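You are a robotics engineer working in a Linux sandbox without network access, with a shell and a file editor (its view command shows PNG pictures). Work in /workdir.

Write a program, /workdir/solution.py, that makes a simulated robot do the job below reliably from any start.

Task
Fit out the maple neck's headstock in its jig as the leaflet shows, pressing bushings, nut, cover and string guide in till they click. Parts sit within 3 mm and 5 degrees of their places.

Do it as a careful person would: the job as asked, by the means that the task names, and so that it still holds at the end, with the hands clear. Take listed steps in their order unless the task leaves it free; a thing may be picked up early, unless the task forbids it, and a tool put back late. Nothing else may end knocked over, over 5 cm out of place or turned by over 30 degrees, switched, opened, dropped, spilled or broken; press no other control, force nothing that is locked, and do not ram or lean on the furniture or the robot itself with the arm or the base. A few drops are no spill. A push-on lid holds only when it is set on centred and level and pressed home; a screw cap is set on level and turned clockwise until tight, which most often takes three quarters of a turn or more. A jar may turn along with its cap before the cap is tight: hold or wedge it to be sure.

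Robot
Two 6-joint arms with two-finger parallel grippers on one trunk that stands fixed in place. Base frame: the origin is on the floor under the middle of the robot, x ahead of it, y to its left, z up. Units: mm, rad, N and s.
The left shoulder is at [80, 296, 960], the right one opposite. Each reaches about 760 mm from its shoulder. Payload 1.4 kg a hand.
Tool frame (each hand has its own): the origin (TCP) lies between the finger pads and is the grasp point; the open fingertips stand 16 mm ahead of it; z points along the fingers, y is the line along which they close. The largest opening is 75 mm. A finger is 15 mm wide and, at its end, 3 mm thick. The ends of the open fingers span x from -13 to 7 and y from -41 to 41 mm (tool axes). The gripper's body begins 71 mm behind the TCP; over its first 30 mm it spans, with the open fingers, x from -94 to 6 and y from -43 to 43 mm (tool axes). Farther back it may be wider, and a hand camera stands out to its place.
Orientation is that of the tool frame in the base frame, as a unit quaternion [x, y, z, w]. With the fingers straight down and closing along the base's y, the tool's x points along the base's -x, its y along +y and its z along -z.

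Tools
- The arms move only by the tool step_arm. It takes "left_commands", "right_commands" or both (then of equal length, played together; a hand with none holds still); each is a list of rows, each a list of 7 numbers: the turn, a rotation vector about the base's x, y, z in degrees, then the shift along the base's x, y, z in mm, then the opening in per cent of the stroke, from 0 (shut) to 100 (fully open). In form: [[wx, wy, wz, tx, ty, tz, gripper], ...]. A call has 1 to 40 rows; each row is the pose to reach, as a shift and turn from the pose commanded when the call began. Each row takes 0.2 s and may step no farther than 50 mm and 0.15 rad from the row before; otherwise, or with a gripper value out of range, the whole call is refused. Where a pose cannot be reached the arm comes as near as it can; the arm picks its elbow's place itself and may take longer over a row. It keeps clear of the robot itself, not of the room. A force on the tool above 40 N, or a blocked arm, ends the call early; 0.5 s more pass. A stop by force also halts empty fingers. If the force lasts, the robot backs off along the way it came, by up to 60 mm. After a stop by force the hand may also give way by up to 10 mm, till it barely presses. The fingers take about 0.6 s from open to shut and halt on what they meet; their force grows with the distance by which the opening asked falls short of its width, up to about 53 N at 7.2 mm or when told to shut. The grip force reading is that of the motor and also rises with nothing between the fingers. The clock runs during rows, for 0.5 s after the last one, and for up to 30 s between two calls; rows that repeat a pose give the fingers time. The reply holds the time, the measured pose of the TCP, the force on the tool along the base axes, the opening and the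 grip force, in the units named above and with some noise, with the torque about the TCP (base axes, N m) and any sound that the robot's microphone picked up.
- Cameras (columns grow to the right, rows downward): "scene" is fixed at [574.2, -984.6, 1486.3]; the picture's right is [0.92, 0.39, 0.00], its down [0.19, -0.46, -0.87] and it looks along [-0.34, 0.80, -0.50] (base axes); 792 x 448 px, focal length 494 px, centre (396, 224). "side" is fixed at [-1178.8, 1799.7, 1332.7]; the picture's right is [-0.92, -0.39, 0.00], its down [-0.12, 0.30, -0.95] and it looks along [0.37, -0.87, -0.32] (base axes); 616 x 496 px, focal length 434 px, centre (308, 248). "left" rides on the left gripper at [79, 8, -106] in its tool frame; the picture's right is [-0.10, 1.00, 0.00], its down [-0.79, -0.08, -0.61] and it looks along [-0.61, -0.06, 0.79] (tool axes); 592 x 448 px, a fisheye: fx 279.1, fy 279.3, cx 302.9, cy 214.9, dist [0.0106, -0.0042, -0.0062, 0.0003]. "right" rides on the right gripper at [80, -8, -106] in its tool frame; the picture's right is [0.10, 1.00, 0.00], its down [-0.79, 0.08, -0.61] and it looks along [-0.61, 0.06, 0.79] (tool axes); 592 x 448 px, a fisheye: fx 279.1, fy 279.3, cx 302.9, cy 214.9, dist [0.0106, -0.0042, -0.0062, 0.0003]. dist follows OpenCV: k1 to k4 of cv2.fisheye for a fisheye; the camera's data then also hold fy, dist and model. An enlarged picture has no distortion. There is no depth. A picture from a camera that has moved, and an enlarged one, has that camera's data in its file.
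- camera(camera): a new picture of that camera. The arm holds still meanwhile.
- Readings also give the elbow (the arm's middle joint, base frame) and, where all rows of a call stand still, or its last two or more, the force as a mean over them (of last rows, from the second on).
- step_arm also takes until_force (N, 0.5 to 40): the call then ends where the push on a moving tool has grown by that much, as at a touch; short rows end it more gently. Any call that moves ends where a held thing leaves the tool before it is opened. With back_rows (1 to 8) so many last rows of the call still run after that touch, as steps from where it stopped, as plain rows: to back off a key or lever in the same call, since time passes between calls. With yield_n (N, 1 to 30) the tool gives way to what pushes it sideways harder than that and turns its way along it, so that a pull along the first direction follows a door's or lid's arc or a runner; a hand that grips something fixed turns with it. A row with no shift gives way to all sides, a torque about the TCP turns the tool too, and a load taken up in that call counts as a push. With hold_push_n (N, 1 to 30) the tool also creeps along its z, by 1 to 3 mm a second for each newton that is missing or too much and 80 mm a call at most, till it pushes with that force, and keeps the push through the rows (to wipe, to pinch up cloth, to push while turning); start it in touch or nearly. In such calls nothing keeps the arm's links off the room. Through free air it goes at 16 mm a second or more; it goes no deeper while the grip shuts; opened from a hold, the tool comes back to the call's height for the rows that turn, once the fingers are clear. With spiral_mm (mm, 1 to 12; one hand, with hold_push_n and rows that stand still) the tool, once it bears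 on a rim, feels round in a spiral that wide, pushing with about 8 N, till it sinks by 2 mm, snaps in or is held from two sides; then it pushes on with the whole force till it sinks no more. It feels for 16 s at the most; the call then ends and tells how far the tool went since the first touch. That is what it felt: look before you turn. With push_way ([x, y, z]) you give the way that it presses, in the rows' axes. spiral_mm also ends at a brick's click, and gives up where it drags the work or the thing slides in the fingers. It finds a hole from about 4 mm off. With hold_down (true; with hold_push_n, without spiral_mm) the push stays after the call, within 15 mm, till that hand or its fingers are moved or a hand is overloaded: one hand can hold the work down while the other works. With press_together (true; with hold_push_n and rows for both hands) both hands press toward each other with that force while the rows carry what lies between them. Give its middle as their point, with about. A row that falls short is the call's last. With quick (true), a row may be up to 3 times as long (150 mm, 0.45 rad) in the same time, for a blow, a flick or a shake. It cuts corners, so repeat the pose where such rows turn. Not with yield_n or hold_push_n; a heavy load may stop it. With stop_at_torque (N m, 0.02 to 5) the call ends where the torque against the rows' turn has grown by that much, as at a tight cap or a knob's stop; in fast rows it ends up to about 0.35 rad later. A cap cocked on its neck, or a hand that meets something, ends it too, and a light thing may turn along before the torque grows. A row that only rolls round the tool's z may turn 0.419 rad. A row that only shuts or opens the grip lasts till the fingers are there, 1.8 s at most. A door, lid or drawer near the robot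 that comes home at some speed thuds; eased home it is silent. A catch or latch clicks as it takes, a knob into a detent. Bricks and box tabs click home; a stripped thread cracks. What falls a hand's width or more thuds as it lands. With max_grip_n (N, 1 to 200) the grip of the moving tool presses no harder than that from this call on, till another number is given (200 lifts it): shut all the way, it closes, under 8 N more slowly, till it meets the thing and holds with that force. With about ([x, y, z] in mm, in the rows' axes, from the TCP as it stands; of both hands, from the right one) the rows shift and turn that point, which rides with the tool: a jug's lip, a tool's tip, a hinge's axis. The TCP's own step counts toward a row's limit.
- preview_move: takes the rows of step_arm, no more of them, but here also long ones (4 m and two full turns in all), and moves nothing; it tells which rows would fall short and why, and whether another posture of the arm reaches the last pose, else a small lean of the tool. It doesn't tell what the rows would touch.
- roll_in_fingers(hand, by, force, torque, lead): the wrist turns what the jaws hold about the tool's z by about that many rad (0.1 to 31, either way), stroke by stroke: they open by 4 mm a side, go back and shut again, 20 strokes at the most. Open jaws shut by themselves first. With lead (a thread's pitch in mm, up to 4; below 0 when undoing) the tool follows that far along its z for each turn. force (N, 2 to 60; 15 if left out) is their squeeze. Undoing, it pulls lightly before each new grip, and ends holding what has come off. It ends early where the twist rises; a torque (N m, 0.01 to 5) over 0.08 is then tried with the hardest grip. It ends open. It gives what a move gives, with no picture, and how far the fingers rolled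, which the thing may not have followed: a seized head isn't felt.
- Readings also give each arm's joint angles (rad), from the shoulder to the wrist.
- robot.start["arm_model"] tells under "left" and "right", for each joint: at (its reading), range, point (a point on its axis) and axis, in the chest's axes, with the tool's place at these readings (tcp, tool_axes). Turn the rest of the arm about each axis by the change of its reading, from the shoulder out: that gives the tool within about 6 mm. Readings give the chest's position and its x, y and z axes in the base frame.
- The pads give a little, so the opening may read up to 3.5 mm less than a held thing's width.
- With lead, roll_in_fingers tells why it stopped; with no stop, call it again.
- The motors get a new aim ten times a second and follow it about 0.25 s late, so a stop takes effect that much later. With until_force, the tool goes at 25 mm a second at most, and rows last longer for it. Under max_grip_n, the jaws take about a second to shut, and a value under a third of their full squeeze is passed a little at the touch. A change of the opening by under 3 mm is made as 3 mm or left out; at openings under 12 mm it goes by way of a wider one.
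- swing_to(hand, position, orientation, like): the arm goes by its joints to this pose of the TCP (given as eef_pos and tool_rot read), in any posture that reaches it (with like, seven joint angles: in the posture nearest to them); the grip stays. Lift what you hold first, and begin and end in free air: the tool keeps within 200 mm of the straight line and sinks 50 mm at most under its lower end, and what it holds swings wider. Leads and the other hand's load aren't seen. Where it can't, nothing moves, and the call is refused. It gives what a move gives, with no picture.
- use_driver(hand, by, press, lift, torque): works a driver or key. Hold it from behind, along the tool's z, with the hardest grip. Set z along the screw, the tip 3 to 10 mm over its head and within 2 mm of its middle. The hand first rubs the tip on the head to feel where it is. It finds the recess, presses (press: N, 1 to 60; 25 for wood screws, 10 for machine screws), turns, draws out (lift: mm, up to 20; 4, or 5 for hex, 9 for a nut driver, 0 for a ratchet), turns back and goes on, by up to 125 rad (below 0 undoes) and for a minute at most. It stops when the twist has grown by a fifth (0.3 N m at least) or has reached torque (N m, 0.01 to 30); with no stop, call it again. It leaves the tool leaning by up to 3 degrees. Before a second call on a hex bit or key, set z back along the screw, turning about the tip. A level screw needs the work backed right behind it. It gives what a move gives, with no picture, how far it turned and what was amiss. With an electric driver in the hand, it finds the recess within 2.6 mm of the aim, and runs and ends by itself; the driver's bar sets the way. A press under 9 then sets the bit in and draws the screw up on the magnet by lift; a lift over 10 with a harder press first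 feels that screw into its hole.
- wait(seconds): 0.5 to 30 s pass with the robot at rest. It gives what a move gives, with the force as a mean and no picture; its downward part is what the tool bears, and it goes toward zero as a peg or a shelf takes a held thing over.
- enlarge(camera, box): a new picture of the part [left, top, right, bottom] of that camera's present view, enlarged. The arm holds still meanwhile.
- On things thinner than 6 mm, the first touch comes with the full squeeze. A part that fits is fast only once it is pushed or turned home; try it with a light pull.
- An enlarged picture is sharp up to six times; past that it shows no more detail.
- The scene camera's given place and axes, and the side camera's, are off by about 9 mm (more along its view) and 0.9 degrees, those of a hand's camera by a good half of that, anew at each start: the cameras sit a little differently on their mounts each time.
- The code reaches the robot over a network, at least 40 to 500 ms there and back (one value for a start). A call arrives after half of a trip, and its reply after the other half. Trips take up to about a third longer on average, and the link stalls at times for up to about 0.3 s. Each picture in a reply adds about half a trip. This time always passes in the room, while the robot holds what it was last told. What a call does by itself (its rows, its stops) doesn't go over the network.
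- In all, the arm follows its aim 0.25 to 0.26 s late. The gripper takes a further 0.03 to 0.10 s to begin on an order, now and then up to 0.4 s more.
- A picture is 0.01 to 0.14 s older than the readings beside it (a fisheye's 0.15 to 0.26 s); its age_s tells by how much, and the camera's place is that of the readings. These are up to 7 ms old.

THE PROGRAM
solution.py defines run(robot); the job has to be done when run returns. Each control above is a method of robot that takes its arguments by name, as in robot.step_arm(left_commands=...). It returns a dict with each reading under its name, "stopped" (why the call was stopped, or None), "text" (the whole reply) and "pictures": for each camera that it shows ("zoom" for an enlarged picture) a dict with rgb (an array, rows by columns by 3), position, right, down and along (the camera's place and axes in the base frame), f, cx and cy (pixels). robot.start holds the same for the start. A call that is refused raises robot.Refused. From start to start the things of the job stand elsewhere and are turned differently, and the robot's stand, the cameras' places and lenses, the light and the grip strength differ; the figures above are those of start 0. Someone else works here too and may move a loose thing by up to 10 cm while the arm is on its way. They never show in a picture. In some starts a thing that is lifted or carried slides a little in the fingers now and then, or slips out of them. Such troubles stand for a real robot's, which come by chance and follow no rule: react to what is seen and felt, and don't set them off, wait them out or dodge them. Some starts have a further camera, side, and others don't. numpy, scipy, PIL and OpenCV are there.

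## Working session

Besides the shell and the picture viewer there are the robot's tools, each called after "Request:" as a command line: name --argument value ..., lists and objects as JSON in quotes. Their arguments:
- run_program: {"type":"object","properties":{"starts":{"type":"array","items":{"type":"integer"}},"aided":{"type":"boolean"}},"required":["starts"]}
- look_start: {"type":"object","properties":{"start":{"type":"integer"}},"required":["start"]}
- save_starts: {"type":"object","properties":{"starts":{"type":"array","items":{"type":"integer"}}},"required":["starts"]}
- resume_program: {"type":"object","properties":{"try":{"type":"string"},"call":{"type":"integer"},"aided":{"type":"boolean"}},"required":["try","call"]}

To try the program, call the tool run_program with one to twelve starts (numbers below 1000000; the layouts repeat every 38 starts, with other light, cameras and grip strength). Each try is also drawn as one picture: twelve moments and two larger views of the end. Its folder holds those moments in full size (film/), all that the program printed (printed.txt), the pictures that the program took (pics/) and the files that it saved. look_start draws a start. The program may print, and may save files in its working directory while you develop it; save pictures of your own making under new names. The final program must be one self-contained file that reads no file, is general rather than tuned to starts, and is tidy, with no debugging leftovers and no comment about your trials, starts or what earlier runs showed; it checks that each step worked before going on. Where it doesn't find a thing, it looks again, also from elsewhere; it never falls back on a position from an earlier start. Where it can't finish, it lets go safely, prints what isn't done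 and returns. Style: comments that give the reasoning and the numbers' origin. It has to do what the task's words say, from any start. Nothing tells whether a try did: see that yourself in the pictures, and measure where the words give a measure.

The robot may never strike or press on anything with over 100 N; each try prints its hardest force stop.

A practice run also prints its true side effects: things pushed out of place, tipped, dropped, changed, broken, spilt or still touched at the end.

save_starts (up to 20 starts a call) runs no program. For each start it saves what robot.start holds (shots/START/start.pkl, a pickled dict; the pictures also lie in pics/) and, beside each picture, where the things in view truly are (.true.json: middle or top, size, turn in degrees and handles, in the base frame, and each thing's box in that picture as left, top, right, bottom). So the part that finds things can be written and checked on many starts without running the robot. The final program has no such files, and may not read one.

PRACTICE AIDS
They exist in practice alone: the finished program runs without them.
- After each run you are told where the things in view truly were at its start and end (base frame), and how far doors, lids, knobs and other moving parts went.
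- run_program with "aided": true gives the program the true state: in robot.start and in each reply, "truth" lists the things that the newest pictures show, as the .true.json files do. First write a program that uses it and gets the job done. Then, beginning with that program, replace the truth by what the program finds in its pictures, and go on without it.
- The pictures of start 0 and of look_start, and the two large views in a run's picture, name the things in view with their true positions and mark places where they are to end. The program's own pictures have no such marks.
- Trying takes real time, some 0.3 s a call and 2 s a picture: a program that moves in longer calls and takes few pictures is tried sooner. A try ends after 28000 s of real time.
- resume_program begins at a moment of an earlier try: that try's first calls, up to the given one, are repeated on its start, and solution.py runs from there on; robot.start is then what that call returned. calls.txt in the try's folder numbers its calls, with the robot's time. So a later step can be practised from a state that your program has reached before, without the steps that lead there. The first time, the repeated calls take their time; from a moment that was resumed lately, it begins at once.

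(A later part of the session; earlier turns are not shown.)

```bash
cd /workdir; cat dev/src/g_hands.py
```

```text
# --------------------------------------------------------------------------- handling

class Hands(Eyes):
    """Picks parts up, puts them down and fits them."""

    def pick(self, part, move):
        """Take a part. False if it lies otherwise than was thought, so that the grip must be chosen anew."""
        kind, thought, arm = part.kind, part.T, move.arm
        arm.opening = move.width + ROOMY
        rise = carry(thought, part.shape.points)[:, 2].max() - carry(thought @ move.grasp, hand_points(0))[:, 2].min()
        self.go(arm, raised(thought @ move.grasp, rise + 25))
        if not self.examine(arm, part, turned(thought, thought[:3, 3], kind.yaws(thought, 10)), 10):
            part.lose(thought[:3, 3])
            raise Failure(f'the {kind.name} is no longer where it was')
        moved = gap(thought, part.T)
        if norm(moved[:3]) > 5 or norm(moved[3:]) > 0.1:
            return False
        goal, point = part.T @ move.grasp, np.array([0, 0, 11])  # between the pads' ends
        arm.part = part
        part.lose(part.T[:3, 3])  # till it is let go of in good order
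        arm.move(raised(goal, rise + 3), 12)
        arm.land(goal, point, (1.4, 1.9 if kind is HEADS else 1.2))
        miss = carry(inv(arm.tool()) @ goal, point) - point
        arm.grip(0)
        print('   grip', miss, arm.width)  # DEV
        if not -2.2 < arm.width - move.width < 1.0:  # the pads give by about 1.2 mm
            raise Failure(f'the {kind.name} is not well in the fingers')
        arm.held = shift(miss[0], 0, miss[2]) @ inv(move.grasp)  # closing has centred it between the fingers
        arm.pinched = arm.width
        arm.move(raised(arm.tool(), 14), 4)
        return True

    @staticmethod
    def check_hold(arm):
        if abs(arm.width - arm.pinched) > 2:
            raise Failure(f'the {arm.part.kind.name} has slipped')

    def carry_to(self, arm, goal):
        tools = np.array([arm.tool(), goal @ inv(arm.held)])
        self.go(arm, tools[1], max(18, *tools[:, 2, 3] - arm.part.shape.bottom(tools @ arm.held)))
        self.check_hold(arm)

    def regard(self, arm):
        """See how the part sits in the fingers. Gives the view, and whether that has shown it."""
        kind = arm.part.kind
        view = self.bench.mask(arm.look(around(carry(arm.tool() @ arm.held, (0, 0, 0)), 48)))
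        T, pinched = view.tool @ arm.held, shift(z=kind.height)
        roll = 0.001 if kind.round else 0.05

        def fit_from(start, spread):
            fit = Fit(kind.shape, [view], start, spread, 2.5, frame=start @ pinched)
            return Fit(kind.shape, [view], fit.T, spread, 1.0, frame=fit.T @ pinched)

        # One picture can't well tell a shift along the fingers from one across them. The height of
        # the grip is known, unless the part has slid down since; so a slide has to fit clearly better.
        kept = fit_from(T, (2, 2, 0.15, 0.06, 0.06, roll))
        print('   held', s6(inv(T @ pinched) @ kept.T @ pinched), '%.2f %d' % (kept.support, kept.count))  # DEV
        slid = [fit_from(raised(T, -drop), (0.6, 0.6, 3, 0.12, 0.12, 2 * roll)) for drop in (0, 3, 6, 9)]
        fit = max([kept] + slid, key=lambda other: other.support + 0.1 * (other is kept))
        print('   SLID', s6(inv(T @ pinched) @ fit.T @ pinched), '%.2f %d' % (fit.support, fit.count)) if fit is not kept else None  # DEV
        if fit.support > 0.5:
            arm.held = inv(view.tool) @ fit.T
        return view, fit.support > 0.4

    @staticmethod
    def let_go(arm, T=None):
        """Open the fingers round a part, which is then at T (None: to be looked for), and back off upward."""
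        part = arm.part
        part.last = carry(arm.tool(), (0, 0, 11))
        arm.ease()
        arm.grip(max(arm.width + 11, part.kind.opening))
        arm.held, arm.part, part.T = None, None, T
        arm.move(raised(arm.tool(), part.kind.top - part.kind.tips + 25), 8)

    def set_down(self, arm, goal):
        self.carry_to(arm, raised(goal, 15))
        _, shown = self.regard(arm)
        arm.push(raised(goal, 3) @ inv(arm.held), (0, 0, 0), arm.held[:3, 3])
        arm.push(goal @ inv(arm.held), 2 * DOWN, arm.held[:3, 3], 3)
        stands = shown and lean_of(goal) < 1 and arm.part.kind is not GUIDES
        self.let_go(arm, shift(*(arm.tool() @ arm.held - goal)[:2, 3]) @ goal if stands else None)

    def put_away(self, arm):
        """After a mishap: free the hand, laying what it still holds on the bench."""
        if arm.held is None or arm.width < 1:
            return self.let_go(arm)
        arm.pinched = arm.width
        arm.move(raised(arm.tool(), 25), 5)
        T, spots = arm.tool() @ arm.held, self.bench.free_spots()
        T = np.eye(4) if lean_of(T) < 25 else shift(*-T[:2, 3], -arm.part.shape.bottom(T)) @ T
        goals = np.array([shift(*spot) @ spin(z=yaw) @ T for spot in spots for yaw in YAWS])
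        cost = awkwardness(self.bench, arm, arm.part, raised(goals, 3) @ inv(arm.held), BENCH)
        self.set_down(arm, goals[(cost + norm(goals[:, :3, 3] - arm.tool()[:3, 3]) / 500).argmin()])

    def aim(self, arm, kind, base, seat):
        """From one picture: the held part's place in the fingers, its seat, and where it must enter."""
        view, shown = self.regard(arm)
        if not shown:
            raise Failure(f'the {kind.name} has turned in the fingers')
        view.cover(kind.shape, view.tool @ arm.held)
        fit = Fit(base.shape, [view], base.T, (1.5, 1.5, 0.6, 0.004, 0.004, 0.005), 3.0)
        print('   base', s6(inv(base.T) @ fit.T), '%.2f %d' % (fit.support, fit.count))  # DEV
        seen = fit.T if fit.support > 0.5 else base.T
        goal = seen @ seat
        if kind is not BUSHINGS:
            return goal, goal
        head = min(self.bench.all_of(HEADS), key=lambda head: norm((head.T - goal)[:3, 3]))
        view.uncover()
        self.bench.mask(view, head).cover(kind.shape, view.tool @ arm.held)
        post = seen @ inv(base.T) @ head.T
        fit = Fit(POST, [view], post, (0.7, 0.7, 0.1, 0.002, 0.002, 0.001), 1.5, seen[2, 3] + HEADSTOCK + 0.5)
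        print('   post', s6(inv(post) @ fit.T)[:3], '%.2f %d' % (fit.support, fit.count))  # DEV
        tip = carry(fit.T if fit.support > 0.6 and fit.count > 30 else post, (0, 0, HEADS.top))
        return goal, shift(*(tip - goal[:3, 3])[:2]) @ goal

    @staticmethod
    def height_over(arm, goal):
        return (inv(goal) @ arm.tool() @ arm.held)[2, 3]

    @staticmethod
    def enter(arm, kind, goal, foot):
        """Bring a peg into its hole as one does by feel: tipped, so that `foot`, a point of its edge, is lowest.

        That point dips into the hole from some mm off and is slid against the hole's wall, which
        lines the peg up. Then the peg is set upright and sinks. A bushing goes onto its post the
        same way, with the edge of its bore. The forces (N) are just enough to move the parts,
        which slide easily, past the joints' friction.
        """
        point, way = carry(arm.held, foot), goal[:3, :3] @ kind.ways(foot)[1]

        def tool(inside, depth, tip):
            return goal @ kind.tipped(foot, inside, depth, tip) @ inv(arm.held)

        def tell(name):  # DEV
            T = inv(goal) @ arm.tool() @ arm.held  # DEV
            print('   %-6s' % name, carry(T, foot) - foot - (0, 0, kind.over), s6(T)[3:])  # DEV

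        arm.land(tool(kind.inside, -2, kind.tip), point, (kind.inside / 2, 1.5))
        tell('land')  # DEV
        gap_left = (carry(arm.tool(), point) - carry(tool(0, 1, 0), point))[2]
        arm.push(raised(arm.tool(), -gap_left), 1.2 * DOWN, point, 3)
        tell('touch')  # DEV
        arm.push(tool(0, 2, kind.tip), 2 * DOWN + 1.6 * way, point)
        tell('slide')  # DEV
        arm.push(tool(0, 3, 0), 3 * DOWN + 1.1 * way, point, 5)
        tell('right')  # DEV
        arm.push(tool(0, 5, 0), 4 * DOWN, point, 3)
        tell('sink')  # DEV

    def thread(self, arm, goal):
        """Bring a bushing down its post and into the hole, pushing the post to the hole's middle if need be."""
        point, entry = arm.held[:3, 3], BUSHINGS.entry
        arm.push(raised(goal, entry - 2) @ inv(arm.held), 2.5 * DOWN, point, 5)
        for way in ring(0, 0, 0, 1, 5)[[0, 2, 4, 1, 3]]:
            print('   thread', s6(inv(goal) @ arm.tool() @ arm.held))  # DEV
            if self.height_over(arm, goal) < entry - 2.5:
                break
            arm.push(raised(goal, entry - 3) @ inv(arm.held), 3 * DOWN + 2 * way, point, 3)
        arm.push(goal @ inv(arm.held), 5 * DOWN, point, 3)
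        print('   thread', s6(inv(goal) @ arm.tool() @ arm.held))  # DEV
        return self.height_over(arm, goal) < entry - 2

    def insert(self, arm, part, base, seat):
        """Put the held part into its seat, which is given in the base's frame, and let go of it."""
        kind = part.kind
        costs = entry_costs(self.bench, arm, part, base.T @ seat, inv(arm.held)[None])[:, 0]
        feet = [kind.feet[k] for k in np.argsort(costs) if costs[k] <= costs.min() + 1]
        bias = 0.0
        for foot in itertools.islice(itertools.cycle(feet), 7):
            self.carry_to(arm, raised(base.T @ seat, kind.over + 13))
            goal, start = self.aim(arm, kind, base, seat)
            self.enter(arm, kind, start @ shift(bias), foot)
            self.check_hold(arm)
            off = (inv(goal) @ arm.tool() @ arm.held)[:3, 3]
            if kind.over - off[2] < kind.sunk:
                # It rests on the rim, which tells its height in the fingers. The arm gives by 1 mm under this push.
                arm.held = arm.held @ shift(z=0.7 * np.clip(kind.over - off[2] - 1, -2, 2))
            elif kind is NUTS and abs(off[0]) > 1.3:  # its slot is open at both ends
                bias = np.clip(bias - off[0] / 2, -3, 3)
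            elif norm(off[:2]) < 5 and (kind is not BUSHINGS or self.thread(arm, goal)):  # farther out, it is beside its post
                return self.let_go(arm, arm.tool() @ arm.held)
            arm.move(raised(arm.tool(), kind.over + 6 - self.height_over(arm, goal)), 4)
        raise Failure(f'the {kind.name} does not go in')

    def press(self, arm, part, base, seat, again):
        """With the fingertips, press a part that stands in its hole, harder and harder till it clicks."""
        kind, (end, back, front) = part.kind, FINGER[0][:3]
        top = raised(seat, kind.top + 2)  # it stands out by about 2 mm
        tools = raised(top, -kind.tips) @ kind.grasps
        # The wrist is the softest joint, so the fingers stand as upright as the reach allows.
        cost = awkwardness(self.bench, arm, part, tools, top[2, 3]) + kind.barred + (TILTS[:, None] / 25) ** 2
        cost += 0.3 * norm(gap(arm.tool(), tools)[..., 3:])
        tool = tools[np.unravel_index(cost.argmin(), cost.shape)]
        point = np.array([(back + front) / 2 - np.clip(tool[2, 0] / 0.15, -1, 1) * 4.5, 0, end])  # their lower end
        arm.opening = kind.opening
        self.go(arm, raised(tool, 26))
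        view = self.lined_up(arm, base, (inv(base.T) @ seat)[:3, 3], 48)
        view.uncover()
        if self.read(self.bench.mask(view, part), part, [raised(seat, 2)], 8):
            if kind is NUTS and abs((part.T - seat)[0, 3]) > 2.2:
                raise Failure('the nut stands out at one side')
        elif again:
            raise Failure(f'the {kind.name} does not stand in its hole')
        goal = inv(view.error) @ shift(*top[:3, 3] - carry(tool, point)) @ tool
        arm.grip(kind.opening if kind.press else 0)
        arm.land(raised(goal, 4), point, (1.0, 1.8))
        arm.grip(kind.press)
        arm.push(raised(arm.tool(), goal[2, 3] - arm.tool()[2, 3]), 2 * DOWN, point, 3)
        touch, way = arm.tool(), DOWN + 0.1 * unit((top[:3, 3] - arm.pivots[0]) * (1, 1, 0))  # slanting eases the joints
        # Push fits take up to 30 N. Far out, the joints trail so much from 20 N on that the robot
        # takes the arm for blocked. Its stop comes a moment late, so the push rises at full speed.
        for force in (9, 14, 19, 25, 30):
            off = carry(arm.tool(), point) - carry(goal, point)
            if arm.clicked or norm(off[:2]) > 7 or -off[2] > 6 + force / 4:  # farther, the tips have slid off
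                break
            with contextlib.suppress(Stopped):
                arm.push(raised(arm.tool(), -1.5), force * way, point, 1)
            print('   press', force, carry(arm.tool(), point) - carry(goal, point), arm.clicked, 'tilt %.0f' % lean_of(tool @ spin(y=180)))  # DEV
        arm.push(touch, DOWN, point, 3)
        arm.move(raised(goal, 28), 8)
        arm.grip(kind.opening)

    def lined_up(self, arm, base, point, size):
        """A view of a point of the base, its pose corrected by how the base itself shows in it."""
        view = self.bench.mask(arm.look(around(carry(base.T, point), size)))
        fit = Fit(base.shape, [view], base.T, (2, 2, 0.5, 0.003, 0.003, 0.005), 3.0)
        if fit.support < 0.6:
            fit = max(fit, locate(base.shape, view, base.T, carry(base.T, point), 12, 0), key=lambda other: other.support)
        print('   line', s6(inv(base.T) @ fit.T), '%.2f %d' % (fit.support, fit.count))  # DEV
        view.error = base.T @ inv(fit.T) if fit.support > 0.5 else np.eye(4)
        view.T, view.tool = view.error @ view.T, view.error @ view.tool
        return view

    def views_of(self, base, point):
        """Two views from different sides, which together tell heights."""
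        views = []
        for yaw in (-35, 35):
            self.go(self.right, vantage(self.right, carry(base.T, point), 80, 10, yaw))
            views.append(self.lined_up(self.right, base, point, 80))
        return views

    def is_seated(self, views, part, seat, within=2.0):
        """Whether the views show the part `within` so many mm and 4 degrees of its seat. If so, it gets that pose."""
        kind = part.kind
        for view in views:
            view.uncover()
            self.bench.mask(view, part)
        spread = (0.7, 0.7, 0.3 * len(views) ** 2, 0.015, 0.015, 0.001 if kind.round else 0.03)
        fit = Fit(kind.shape, views, seat, spread, 1.5, seat[2, 3] + kind.entry + 0.7)
        off = six_of(inv(seat) @ fit.T)
        print('   seated', kind.name, s6(inv(seat) @ fit.T), '%.2f %d' % (fit.support, fit.count))  # DEV
        if fit.support > 0.55 and norm(off[:2]) < 2 and abs(off[2]) < within and norm(off[3:]) < 0.07:
            part.T = seat @ shift(*off[:2])
            return True
        return False

    def make_fast(self, arm, part, base, seat):
        """Press a part that stands in its seat home, if it is of that kind, and check that it is there."""
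        kind, point = part.kind, (inv(base.T) @ seat)[:3, 3]
        for count in range(4):
            if kind.press is not None and not arm.clicked:
                with contextlib.suppress(Stopped):
                    self.press(arm, part, base, seat, count > 0)
        part.T = seat
        seen = self.is_seated([self.lined_up(arm, base, point, 48)], part, seat)
        if not (seen if kind.press is None else arm.clicked):
            if not self.is_seated(self.views_of(base, point), part, seat, 2.0 if kind.press is None else 0.6):
                raise Failure(f'the {kind.name} is not home')

    def plan(self, kind, seat):
        """The part of the kind that is handiest for a seat, and its next move."""
        bench = self.bench
        for again in (False, True):
            loose = [part for part in bench.all_of(kind) if part.seat is None and part.T is not None]
            there = [part for part in loose if norm((part.T - seat)[:2, 3]) < 25]  # one in the way comes first
            costs = seat_costs(bench, self.right, there[0] if there else Thing(kind.shape, kind=kind), seat)
            moves = {part: next_move(bench, self.arms, part, seat, costs) for part in there or loose}
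            if any(move.cost < np.inf for move in moves.values()):
                return min(moves.items(), key=lambda item: item[1].cost)
            if again:
                raise Hopeless(f'no {kind.name} is to be found where the hands can take it')
            for part in moves:
                part.T = None
            self.hunt(kind, seat[:3, 3])

    def carry_out(self, part, move, base):
        """Make a move. True if that has fitted the part."""
        arm = move.arm
        print('move', part.kind.name, s6(part.T), 'cost %.2f' % move.cost, arm.side, s6(move.goal), move.last, 'tilt %.0f lean %.0f' % (lean_of(move.grasp @ spin(y=180)), lean_of(part.T)))  # DEV
        if not self.pick(part, move):
            return False
        if not move.last:
            self.set_down(arm, move.goal)
            return False
        arm.clicked, part.bound, seat = False, move.goal, inv(base.T) @ move.goal
        try:
            self.insert(arm, part, base, seat)
            self.make_fast(arm, part, base, move.goal)
        except Failure:
            if not arm.clicked:
                part.lose(move.goal[:3, 3])
                raise
            if arm.part:  # what has clicked is fast: pulling at it would lift the neck
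                self.let_go(arm)
            part.T = move.goal
        part.seat = seat
        return True

    def install(self, kind, base, seat):
        """Fit one part of the kind, whatever befalls it on the way."""
        mishap = f'the {kind.name} does not lie still'
        for _ in range(14):
            try:
                for arm in self.arms:
                    if arm.part:
                        self.put_away(arm)
                self.seek(kind)
                if self.carry_out(*self.plan(kind, base.T @ seat), base):
                    return
            except Hopeless:
                raise
            except Failure as failure:
                mishap = str(failure)
                print('MISHAP', mishap)  # DEV
        raise Failure(mishap)
```

```bash
cd /workdir; cat dev/src/i_run.py; cat dev/log.py; cat dev/lib.py; cat dev/q.py
```

```text
# --------------------------------------------------------------------------- the job

# The seats, in the jig's frame and in the neck's. The buttons point outward. The far row comes first.
HEAD_SEATS = [shift(x, y, POCKET) @ spin(z=0 if x > 0 else 180) for x, y in HOLES[::-1]]
NECK_SEATS = {BUSHINGS: [shift(x, y, HEADSTOCK - BUSHINGS.entry) for x, y in HOLES[::-1]],
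              NUTS: [shift(*NUT_SLOT, FRETBOARD - NUTS.entry)],
              COVERS: [shift(*COVER_SLOT, HEADSTOCK - COVERS.entry)],
              GUIDES: [shift(*GUIDE_HOLE, HEADSTOCK - GUIDES.entry)]}


class Job(Hands):
    """The leaflet's steps."""

    def fill(self, kind, base, seats, middle):
        """Fit a part in each seat, and check them all together."""
        parts = self.bench.all_of(kind)
        for _ in range(4):
            for seat in seats:
                if not any(part.seat is not None and norm((part.seat - seat)[:3, 3]) < 1 for part in parts):
                    self.install(kind, base, seat)
            views = self.views_of(base, middle)
            astray = [part for part in parts if not self.is_seated(views, part, base.T @ part.seat)]
            if not astray or kind.press is not None:
                return
            for part in astray:
                part.lose(part.bound[:3, 3])
        raise Failure(f'not every {kind.name} stays in its place')

    def fit_heads(self):
        self.fill(HEADS, self.bench.jig, HEAD_SEATS, (0, 0, PLATE))

    def lower_neck(self):
        for _ in range(4):
            carrier = NeckCarry(self)
            try:
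                return carrier.run()
            except Failure as failure:
                print('MISHAP', failure)  # DEV
                carrier.retreat()
            self.find_neck(carrier.start, 30)
            self.fit_heads()
        raise Failure('the neck does not go onto the jig')

    def fit_on_neck(self, kind):
        seats = NECK_SEATS[kind]
        self.fill(kind, self.bench.neck, seats, np.mean(seats, 0)[:3, 3])

    def finish(self):
        """Lay down whatever is still in a hand, and take the hands away."""
        for arm in self.busy:
            with contextlib.suppress(Failure):
                if arm.part:
                    self.put_away(arm)
            with contextlib.suppress(Failure):
                if arm.held is not None:  # the neck, or a part that could not be carried off: straight down with it
                    place = arm.tool()[:3, 3]
                    hang = place[2] - (arm.tool() @ arm.held)[2, 3]
                    arm.load = 0
                    arm.move(raised(arm.tool(), min(0, self.bench.ground(place) + max(hang, 18) - place[2])), 4)
                    arm.grip(min(arm.width + 16, 75))
                    arm.held = None
        for arm in self.busy:
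            try:
                arm.travel(self.rest_pose(arm), CRUISE + 30)
            except Failure:
                arm.swing(arm.angles(self.rest_pose(arm)))
        self.busy = []

    def steps(self):
        return [('finding the things', lambda: (self.calibrate(), self.survey())),
                ('the machine heads', self.fit_heads),
                ('the neck', self.lower_neck),
                ('the bushings', lambda: self.fit_on_neck(BUSHINGS)),
                ('the nut', lambda: self.fit_on_neck(NUTS)),
                ('the truss rod cover', lambda: self.fit_on_neck(COVERS)),
                ('the string guide', lambda: self.fit_on_neck(GUIDES))]


def run(robot):
    job = Job(robot)
    steps, setbacks = job.steps(), 0
    while steps and setbacks < 4:  # a step that is begun again leaves alone what it has done
        try:
            steps[0][1]()
            checkpoint(job, str(8 - len(steps)))  # DEV
            steps.pop(0)
        except (Failure, ArithmeticError, ValueError, cv2.error) as failure:
            print(f'Trouble with {steps[0][0]}: {failure}.')
            __import__('traceback').print_exc(file=_out)  # DEV
            setbacks += 1
            job.finish()
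    job.finish()
    print('Not done: ' + ', '.join(name for name, _ in steps) if steps else 'The headstock is fitted out.')

# ======================= development only
import pickle as _pk, time as _time
import builtins as _bi,sys as _sys
_out=open('dev.txt','w')
def print(*a,**k):
    _bi.print(*a,file=_out,flush=True)
    if str(a[0]).startswith(('Trouble','Not done','The head','calls')): _bi.print(*a)
_LOG={'calls':[],'views':[],'notes':[]}
class _Rec:
    def __init__(s,r): s._r=r;s.start=r.start;s.Refused=r.Refused;s.n=0
    def __getattr__(s,name):
        def f(**kw):
            s.n+=1;_LOG['n']=s.n
            try: r=getattr(s._r,name)(**kw)
            except Exception as e:
                _LOG['calls'].append((name,kw,{'error':str(e)}));raise
            _LOG['calls'].append((name,kw,{k:(v if k!='pictures' else {c:{a:b for a,b in p.items() if a!='rgb'} for c,p in v.items()}) for k,v in r.items()}))
            if name=='step_arm' and _LOG.get('talk',1):
                t=[l for l in r['text'].split('\n') if not l.startswith(('time_s','left_','right_','chest ','left joints','right joints','left joint','right joint','stops so far'))]
                if t: print('   #%d'%s.n,' | '.join(t)[:400])
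            return r
        return f
_look=Arm.look
def _look2(self,*a,**k):
    v=_look(self,*a,**k);v.n=_LOG['n']
    _LOG['views'].append(dict(n=v.n,side=self.side,T=v.T,tool=v.tool,width=v.width,state=v.state,lens={a:b for a,b in v.lens.items() if a!='rgb'}))
    return v
Arm.look=_look2
_Fit=Fit.__init__
def _Fit2(self,shape,views,T,*a,**k):
    _Fit(self,shape,views,T,*a,**k)
    name=[n for n,s in globals().items() if s is shape]
    _LOG['notes'].append(dict(kind='fit',shape=name[0] if name else '?',views=[getattr(v,'n',0) for v in views],T0=T,T=self.T,support=self.support,count=self.count,a=a,k=k))
Fit.__init__=_Fit2
_run_arms=run_arms
def run_arms(plans,**k):
    before={a:(a.q.copy(),a.q_aim.copy()) for a in plans}
    try: return _run_arms(plans,**k)
    finally:
        import sys
        for a in plans: _LOG['notes'].append(dict(kind='run',n=_LOG['n'],side=a.side,who=[sys._getframe(i).f_code.co_name for i in (1,2,3)],q0=before[a][0],aim0=before[a][1],aims=np.array(plans[a]),q=a.q.copy(),tool=a.tool(),J=a.forward(a.q)[1],k=k))
np.set_printoptions(precision=2,suppress=True,linewidth=200)
def s6(T): s=six_of(T);return np.r_[s[:3],np.degrees(s[3:])]
class _P(_pk.Pickler):
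    def persistent_id(s,o):
        if isinstance(o,_Rec): return 'robot'
        if isinstance(o,(type,Shape)) or type(o).__name__ in ('function','Kind'):
            for n,g in globals().items():
                if g is o: return n
def checkpoint(obj,name):
    with open('ck_%s.pkl'%name,'wb') as f: _P(f).dump(obj)
    print('== checkpoint',name,'call',_LOG['n'])
def restore(robot,path):
    class U(_pk.Unpickler):
        def persistent_load(s,n): return robot if n=='robot' else globals()[n]
    return U(open(path,'rb')).load()
_run=run
def run(robot):
    t0=_time.time();rec=_Rec(robot)
    try: _run(rec)
    finally:
        _LOG['start']={k:(v if k!='pictures' else {c:{a:b for a,b in p.items() if a!='rgb'} for c,p in v.items()}) for k,v in robot.start.items()}
        _pk.dump(_LOG,open('log.pkl','wb'));print('calls',rec.n,'pics',len(_LOG['views']),'real %.0f s cpu %.0f s'%(_time.time()-t0,_time.process_time()))
import sys,glob,pickle,os,json,time
from PIL import Image,ImageDraw
for _f in sorted(glob.glob('/workdir/dev/src/*.py')): exec(compile(open(_f).read(),_f,'exec'))
np.set_printoptions(precision=2,suppress=True,linewidth=170)
def overlay(view,items,text='',floor=-1e9,out=None):
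    a=np.array(view.lens['rgb']);a=np.where(view.clear[...,None]>0,a,(a*0.6+[0,0,70]).astype('u1'))
    im=Image.fromarray(a.astype('u1'));d=ImageDraw.Draw(im)
    for k,(sh,T) in enumerate(items):
        for u in view.edges(sh,T,floor)[2]: d.rectangle([u[0],u[1],u[0]+1,u[1]+1],fill=['red','lime','cyan','magenta'][k%4])
    d.text((3,3),text,fill='red')
    return im
def sheet(ims,cols,out='v/a.png',scale=1):
    w=max(i.width for i in ims);h=max(i.height for i in ims);M=Image.new('RGB',(w*cols,h*((len(ims)+cols-1)//cols)))
    for k,i in enumerate(ims): M.paste(i,(k%cols*w,k//cols*h))
    if scale!=1: M=M.resize((int(M.width*scale),int(M.height*scale)),Image.LANCZOS)
    M.save(out)
def sfm_views():
    st,V,X=pickle.load(open('/workdir/dev/sfm3.pkl','rb'));Q,t,s=pickle.load(open('/workdir/dev/align.pkl','rb'))
    for v in V:
        T=np.eye(4);T[:3,3]=s*Q@v['P']+t;T[:3,:3]=Q@v['Rt'];v['T']=T
    return st,V
def camT(c):
    T=np.eye(4);T[:3,:3]=Rotation.from_matrix(np.array([c['right'],c['down'],c['along']]).T).as_matrix();T[:3,3]=c['position'];return T
def show6(T): s=six_of(T);return np.r_[s[:3],np.degrees(s[3:])]
from scipy.optimize import least_squares
from scipy.spatial import cKDTree
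def measure(build,p0,views,fixed=(),reaches=(1.5,1,.6,.4,.3),floor=-1e9,quiet=False,sig=None):
    """build(p) -> list of (shape,T) or per-view list via callable; refines parameters"""
    names=[k for k in p0 if k not in fixed];x=np.array([p0[k] for k in names],float);x00=x.copy()
    P=lambda x:type('P',(),{**p0,**dict(zip(names,x))})
    def contours(x):
        items=build(P(x));out=[]
        for i,v in enumerate(views):
            it=items(i) if callable(items) else items
            e=[(v.edges(sh,T,floor),T) for sh,T in it]
            out.append((np.vstack([a[2] for a,T in e]),np.vstack([a[3] for a,T in e]),np.vstack([a[1] for a,T in e]),np.concatenate([v.lens['f']/carry(inv(v.T)@T,a[0])[:,2] for a,T in e])))
        return out
    for rg in reaches:
        M=[]
        for v,(px,n,tone,sc) in zip(views,contours(x)):
            if len(px)<3: M.append(None);continue
            d,s=find_edges(v,px,n,tone,np.maximum(rg*sc,2));ok=s>0.06
            M.append((px[ok]+d[ok,None]*n[ok],px[ok],n[ok],sc[ok]))
        def res(x):
            r=[]
            for m,(px,n,tone,sc) in zip(M,contours(x)):
                if m is None or not len(m[0]): continue
                j=cKDTree(np.c_[px,n*8]).query(np.c_[m[1],m[2]*8])[1]
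                nn=unit(n[j]+m[2]);r.append(((m[0]-px[j])*nn).sum(1)/m[3]*np.minimum(1,m[3]/5))
            return np.concatenate(r)
        r0=res(x);J=np.array([np.clip((res(x+0.05*e)-res(x-0.05*e))/0.1,-30,30) for e in np.eye(len(x))]).T;dx=np.zeros(len(x))
        for _ in range(10):
            w=1/(1+((r0+J@dx)/(rg/3))**2)**2;H=J.T@(J*w[:,None])+0.05*np.eye(len(x));dx=-np.linalg.solve(H,J.T@(r0*w)+0.05*(x-x00))
        x=x+dx
    sd=np.sqrt(np.diag(np.linalg.inv(H)))*0.15
    if not quiet: print(len(r0),'pts med %.3f'%np.median(np.abs(r0+J@dx)),' '.join('%s=%.2f%s'%(k,v,'(%.1f)'%s if s>0.1 else '') for k,v,s in zip(names,x,sd)))
    return P(x)
def crop(view,items,P,mm,out=440,floor=-1e9,text=''):
    u=view.project(np.array(P,float));h=mm*view.lens['f']/norm(view.T[:3,3]-P)
    im=Image.fromarray(view.lens['rgb']).transform((out,out),Image.EXTENT,(u[0]-h+.5,u[1]-h+.5,u[0]+h+.5,u[1]+h+.5),Image.BICUBIC);d=ImageDraw.Draw(im)
    for k,(sh,T) in enumerate(items):
        for q in (view.edges(sh,T,floor)[2]-u+h)*out/2/h: d.rectangle([q[0]-.5,q[1]-.5,q[0]+.5,q[1]+.5],fill=['red','lime','cyan','magenta'][k%4])
    d.text((2,2),text,fill='red');return im
class Run:
    def __init__(s,n):
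        s.dir=n if os.path.isdir(str(n)) else sorted(glob.glob('/workdir/runs/%03d_*'%int(n)))[0]
        s.log=pickle.load(open(s.dir+'/log.pkl','rb'))
        fs=[f for f in sorted(glob.glob(s.dir+'/pics/*.png'),key=lambda f:int(os.path.basename(f).split('_')[0])) if not os.path.basename(f).startswith('000_')]
        s.info={v['n']:v for v in s.log['views']};s.files={}
        k=max(0,len(fs)-len(s.log['views']))
        for v in s.log['views']:
            if k<len(fs): s.files[v['n']]=fs[k];k+=1
    def view(s,n,hide=None):
        v=s.info[n];w=View(dict(v['lens'],rgb=np.array(Image.open(s.files[n]).convert('RGB'))),v['T']);w.tool=v['tool'];w.width=v['width'];w.n=n;w.side=v['side'];w.state=v['state']
        if hide is not None: hide_fingers(w,hide)
        return w
    def fits(s,lo=0,hi=1e9): return [f for f in s.log['notes'] if f['kind']=='fit' and lo<=f['views'][-1]<=hi]
    def show(s,lo,hi,cols=4,scale=.75,hide=1.5,out='v/a.png'):
        ims=[]
        for n in s.info:
            if lo<=n<=hi:
                fs=[f for f in s.fits(n,n) if f['shape']!='?']
                best={}
                for f in fs: best[f['shape'],tuple((f['T'][:2,3]/15).round())]=f
                ims.append(overlay(s.view(n,hide),[(globals()[f['shape']],f['T']) for f in best.values()],'%d '%n+' '.join('%s %.2f/%d'%(f['shape'],f['support'],f['count']) for f in best.values())))
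        sheet(ims,cols,out,scale)
def load_ck(path):
    G=globals()
    class U(pickle.Unpickler):
        def persistent_load(s,n): return None if n=='robot' else G[n]
        def find_class(s,m,n):
            if m in('<run_path>','solution','__main__'):
                o=G[n.split('.')[0]]
                for a in n.split('.')[1:]: o=getattr(o,a)
                return o
            return super().find_class(m,n)
    return U(open(path,'rb')).load()
exec(open('/workdir/dev/lib.py').read())
def calls(r,lo,hi):
    for n in range(lo,hi+1):
        name,kw,rep=r.log['calls'][n-1]
        side='left' if any('left' in str(k)+str(v if isinstance(v,str) else '') for k,v in kw.items()) else 'right'
        if name in('camera','enlarge'): print(n,name,side);continue
        rows=kw.get(side+'_commands',[])
        print(n,name,side,len(rows),'g%.0f'%rows[-1][6] if rows else '',np.array(rep.get(side+'_eef_pos',0)),'w',rep.get(side+'_width'),'q',np.array(rep.get(side+'_joint angles',0)),rep.get('heard') or '',(rep.get('stopped') or '')[:60])
def truth(r,n,name):
    t=r.log['calls'][n-1][2].get('truth') or []
    return [x for x in t if name in x['name']]
```

```bash
cd /workdir; cat dev/src/a_geom.py dev/src/b_shapes.py
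```

```text
"""Fit out a guitar neck's headstock in its jig."""
import collections
import contextlib
import dataclasses
import functools
import itertools

import cv2
import numpy as np
from scipy.spatial import ConvexHull
from scipy.spatial.transform import Rotation


class Failure(Exception):
    """A step did not work."""


class Hopeless(Failure):
    """Trying the same again won't help."""


class Stopped(Failure):
    """The robot has ended a move early."""


# --------------------------------------------------------------------------- poses (4 x 4)

def pose(place=(0, 0, 0), turn=(0, 0, 0)):
    T = np.eye(4)
    T[:3, :3] = cv2.Rodrigues(np.array(turn, float))[0]
    T[:3, 3] = place
    return T


def shift(x=0.0, y=0.0, z=0.0):
    return pose((x, y, z))


def spin(x=0.0, y=0.0, z=0.0):
    """A turn about the origin, from a rotation vector in degrees."""
    return pose(turn=np.radians([x, y, z]))


def raised(T, height):
    return shift(z=height) @ T


def nudge(six):
    return pose(six[:3], six[3:6])


def six_of(T):
    return np.r_[T[:3, 3], Rotation.from_matrix(T[:3, :3]).as_rotvec()]


def inv(T):
    U = np.eye(4)
    U[:3, :3] = T[:3, :3].T
    U[:3, 3] = -T[:3, 3] @ T[:3, :3]
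    return U


def carry(T, points):
    return np.asarray(points, float) @ T[:3, :3].T + T[:3, 3]


def gap(A, B):
    """The shift and the turn, both in base axes, that lead from pose(s) A to pose(s) B."""
    way = B[..., :3, 3] - A[..., :3, 3]
    turn = Rotation.from_matrix((B[..., :3, :3] @ np.swapaxes(A[..., :3, :3], -1, -2)).reshape(-1, 3, 3))
    return np.concatenate([way, turn.as_rotvec().reshape(way.shape)], -1)


def between(A, B, step=20.0, count=None):
    """Evenly spaced poses on the straight way from A (left out) to B."""
    way = gap(A, B)
    count = count or int(max(norm(way[:3]) / step, norm(way[3:]) / 0.1)) + 1
    poses = []
    for part in np.arange(1, count + 1) / count:
        T = pose(turn=part * way[3:]) @ A
        T[:3, 3] = A[:3, 3] + part * way[:3]
        poses.append(T)
    return poses


def norm(v):
    return np.linalg.norm(v, axis=-1)


def unit(v):
    return v / np.maximum(norm(v), 1e-9)[..., None]


def yaw_of(T):
    return np.degrees(np.arctan2(T[1, 0], T[0, 0]))


def lean_of(T):
    """The angle between the pose's z axis and the vertical, in degrees."""
    return np.degrees(np.arccos(np.clip(T[2, 2], -1, 1)))


def wrap(degrees, period=360):
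    return (degrees + period / 2) % period - period / 2


# --------------------------------------------------------------------------- shapes
# A tone says how the inside of an edge differs from its outside: (lighter, yellower).
GOLD, WHITE, STEEL, BLACK = (-0.2, 1.0), (0.6, -0.8), (0.0, -1.0), (-0.8, -0.6)
LIGHTER, DARKER, ANY = (1.0, 0.0), (-1.0, 0.0), (0.0, 0.0)


def trace(corners, step, closed=True):
    """Points about `step` apart along a polygon, with the direction of travel at each."""
    corners = np.array(corners, float)
    if closed:
        corners = np.vstack([corners, corners[:1]])
    legs = np.diff(corners, axis=0)
    ends = np.cumsum(norm(legs))
    count = max(2, int(ends[-1] / step))
    at = (np.arange(count) + 0.5) * ends[-1] / count
    leg = np.searchsorted(ends, at)
    way = unit(legs[leg])
    return corners[leg + 1] - way * (ends[leg] - at)[:, None], way


def mark(corners, tone, step=1.0, closed=True):
    """An edge drawn on a level face, running anticlockwise as seen from above."""
    return *trace(corners, step, closed), tone


def ring(x, y, z, radius, count=32):
    angle = np.arange(count) * 2 * np.pi / count
    return np.c_[x + radius * np.cos(angle), y + radius * np.sin(angle), np.full(count, z)]


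def oblong(x, y, z, size_x, size_y):
    return [(x + i * size_x / 2, y + j * size_y / 2, z) for i, j in ((-1, -1), (1, -1), (1, 1), (-1, 1))]


def lathe(*profile):
    """Points of a body of revolution about z, from (radius, height) pairs."""
    return np.vstack([ring(0, 0, z, radius) for radius, z in profile])


def block(low, high, radius=0.0):
    """Points of a box whose edges are rounded with this radius."""
    corners = np.array(list(itertools.product(*zip(np.add(low, radius), np.subtract(high, radius)))))
    ball = unit(np.array([v for v in itertools.product((-2, -1, 0, 1, 2), repeat=3) if 2 in np.abs(v)], float))
    return (corners[:, None] + radius * ball).reshape(-1, 3)


class Solid:
    """A convex body."""

    def __init__(self, points, tone=ANY):
        hull = ConvexHull(points)
        self.points = hull.points[hull.vertices]
        self.planes = np.unique(hull.equations.round(3), axis=0)
        self.tone = tone

    def outline(self, eye, step):
        """Its silhouette from `eye`, running anticlockwise as seen from there."""
        ahead = unit(self.points.mean(0) - eye)
        right = unit(np.cross(ahead, (0.3, 0.5, 0.81)))
        rays = self.points - eye
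        flat = np.c_[rays @ right, rays @ np.cross(right, ahead)] / (rays @ ahead)[:, None]
        return trace(self.points[cv2.convexHull(1000 * flat.astype('f4'), returnPoints=False).ravel()], step)

    def crossed(self, eye, points):
        """How far along each ray from `eye` (1 is at its point) the body begins; inf on a miss."""
        height = self.planes[:, :3] @ eye + self.planes[:, 3]
        rate = (points - eye) @ self.planes[:, :3].T
        at = -height / np.where(np.abs(rate) < 1e-9, 1e-9, rate)
        enter, leave = np.where(rate < 0, at, 0).max(1), np.where(rate >= 0, at, np.inf).min(1)
        return np.where(enter < leave, enter, np.inf)


class Shape:
    """Convex solids, of which the silhouette shows (a point every `step` mm), and marks.

    `bulk` lists the convex bodies that the hand must keep clear of, where these are not the solids.
    """

    def __init__(self, solids=(), marks=(), step=1.0, bulk=None):
        self.solids, self.marks, self.step = list(solids), list(marks), step
        self.bulk = [np.array(body, float) for body in bulk or [solid.points for solid in self.solids]]
        self.points = np.vstack([solid.points for solid in self.solids] + [edge[0] for edge in self.marks])

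    def bottom(self, T):
        """The height of its lowest point at pose(s) T."""
        return (T[..., 2, :3] @ self.points.T).min(-1) + T[..., 2, 3]

    def holds_any(self, points):
        return any(((points @ solid.planes[:, :3].T + solid.planes[:, 3]).max(1) < 0).any() for solid in self.solids)

    def edges(self, eye):
        """Points, directions and tones of the edges seen from `eye` (in the shape's own frame)."""
        found = [edge for edge in self.marks if edge[0][0, 2] < eye[2] or not self.solids]
        for solid in self.solids:
            points, way = solid.outline(eye, self.step)
            keep = np.ones(len(points), bool)
            for other in self.solids:
                if other is not solid:
                    # An edge in front of a solid of its own colour shows as little as a hidden one.
                    keep &= other.crossed(eye, points) > (1e9 if other.tone == solid.tone else 1)
            found.append((points[keep], way[keep], solid.tone))
        return (np.vstack([f[0] for f in found]), np.vstack([f[1] for f in found]),
                np.vstack([np.tile(f[2], (len(f[0]), 1)) for f in found]))


def colour_all(tone, *bodies):
    return [Solid(points, tone) for points in bodies]


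# All sizes below were measured from enlarged pictures, in mm. Heights count from the bench's top,
# which the calibration holds at BENCH.
BENCH = 740.0

# Neck: the origin lies on its underside, below the middle pair of holes; y points to the heel.
HEADSTOCK, FRETBOARD, NUT_END, HEEL = 14.0, 26.0, 118.0, 578.0
HOLES = [(x, y) for x in (-21, 21) for y in (-38, 0, 38)]
GUIDE_HOLE, COVER_SLOT, NUT_SLOT = (0, 19), (0, 76), (0, 114.7)
FRETS = NUT_END + 648 * (1 - 2 ** (-np.arange(20) / 12))
DOTS = [(x, FRETS[n - 1:n + 1].mean()) for n in (3, 5, 7, 9, 12, 15, 17, 19) for x in ((-11, 11) if n == 12 else (0,))]
RIM = [(12, -68), (28, -63), (34, -52), (36, 58)]
NECK = Shape(
    [Solid([(side * half, y, z) for side in (-1, 1) for half, y in ((21.5, NUT_END), (29, HEEL))
            for z in (20.5, FRETBOARD)], BLACK)],
    [mark(ring(x, y, HEADSTOCK, 5.1), DARKER) for x, y in HOLES]
    + [mark(ring(*GUIDE_HOLE, HEADSTOCK, 2.25), DARKER), mark(oblong(*COVER_SLOT, HEADSTOCK, 8.8, 16.7), DARKER),
       mark([(x, y, HEADSTOCK) for x, y in [(-x, y) for x, y in RIM[::-1]] + RIM], ANY, 3.0, closed=False)]
    + [mark(ring(x, y, FRETBOARD + 0.3, 2.93), LIGHTER, 0.7) for x, y in DOTS], step=5.0,
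    bulk=[block((-36, -68, 0), (36, 94, HEADSTOCK)), block((-23, 102, 0), (23, 111, 24.6)),
          block((-26, NUT_END, 0), (26, 350, FRETBOARD)), block((-29, 350, 0), (29, HEEL, FRETBOARD))])

# Jig: the origin lies on the bench, below the middle of the plate; y points to the cradle.
PLATE, POCKET, NECK_SEAT = 22.0, 17.0, 30.0
JIG = Shape(marks=[mark(oblong(x, y, PLATE, 22.9, 18.9), ANY, 1.5) for x, y in HOLES]
            + [mark(oblong(0, 0, PLATE, 80, 120), WHITE, 2.0)],
            bulk=[block((-40, -62, 0), (40, 580, 10)), block((-40, -60, 0), (40, 60, PLATE)),
                  block((-40, 508, 0), (40, 568, 42))]
            # The leaflet's stand leans away behind the jig.
            + [block((65 + 0.55 * z, -20, 0), (400, 540, z + 40)) for z in range(0, 320, 40)])
CRADLE = Shape(marks=[mark(oblong(x, 538, 42, 8, 60), ANY, 1.5) for x in (-35.5, 35.5)])  # in the jig's frame

# Rack: the origin lies on the bench, below the cover's place. It stands beside the jig.
RACK_TOP, RACK_BY_JIG = 12.0, shift(-100, 368)
PINS = [(0, 50 + 37 * k) for k in range(6)]
RACK = Shape(marks=[mark(oblong(0, 80, RACK_TOP, 40, 350), ANY, 2.0)],
             bulk=[block((-20, -95, 0), (20, 255, RACK_TOP))] + [ring(x, y, RACK_TOP + 6, 2.5, 8) for x, y in PINS])

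# Loose parts: the origin is the middle of the underside.
HEAD = Shape(colour_all(GOLD, block((-10.8, -8.8, 0), (10.8, 8.8, 13), 1.5), lathe((2.9, 12), (2.9, 39.2), (2.1, 40)),
                        carry(shift(z=9) @ spin(y=90), lathe((2.4, 10), (2.4, 26))))
             + [Solid(block((23, -9, 6), (37, 9, 12), 2.9), WHITE)], step=0.8)
POST = Shape(colour_all(GOLD, lathe((2.9, 12), (2.9, 39.2), (2.1, 40))), [mark(ring(0, 0, 40, 2.1), ANY, 0.4)], step=0.4)
BUSHING = Shape(colour_all(GOLD, lathe((7.1, 6.4), (7.1, 10.2), (6.6, 10.7)), lathe((4.4, 0), (4.75, 0.4), (4.75, 6.9))),
                [mark(ring(0, 0, 10.7, 3.7), ANY, 0.5)], step=0.4)
NUT = Shape([Solid(block((-21.5, -3, 0), (21.5, 3, 10.8), 0.7), WHITE)],
            [mark(oblong(x, 0, 10.8, 0.9, 4.6), DARKER, 1.1) for x in np.arange(-17.5, 18, 7)], step=0.6)
COVER = Shape(colour_all(BLACK, block((-12, -15, 7.3), (12, 15, 11), 0.8), block((-4, -8, 0), (4, 8, 7.8), 0.4)), step=0.6)
GUIDE = Shape(colour_all(ANY, lathe((6, 13.5), (6, 17.5), (4.5, 19)), lathe((3.5, 8), (3.5, 14)), lathe((2, 0), (2, 8.5))),
              [mark(ring(0, 0, 19, 4.5), ANY, 0.4)], step=0.4)

# Gripper, in the tool's frame. A finger's sections: z, from and to in x, from and to beyond the opening.
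FINGER = [(14.3, -7.4, 5.85, 0, 2.8), (-12.4, -28.2, 5.7, 0.45, 7.6), (-46.7, -51.1, 5.9, 2.5, 21.6), (-72, -80, 6, 2.5, 33)]
PALM = Shape([Solid(block((-94, -48, -130), (8, 48, -58)))])


@functools.lru_cache(64)
def fingers(opening):
    sections = [[[(x, side * (opening / 2 + y), z) for x in (x0, x1) for y in (y0, y1)] for z, x0, x1, y0, y1 in FINGER]
                for side in (-1, 1)]
    return Shape([Solid(a + b, DARKER) for finger in sections for a, b in zip(finger, finger[1:])], step=0.7)
```

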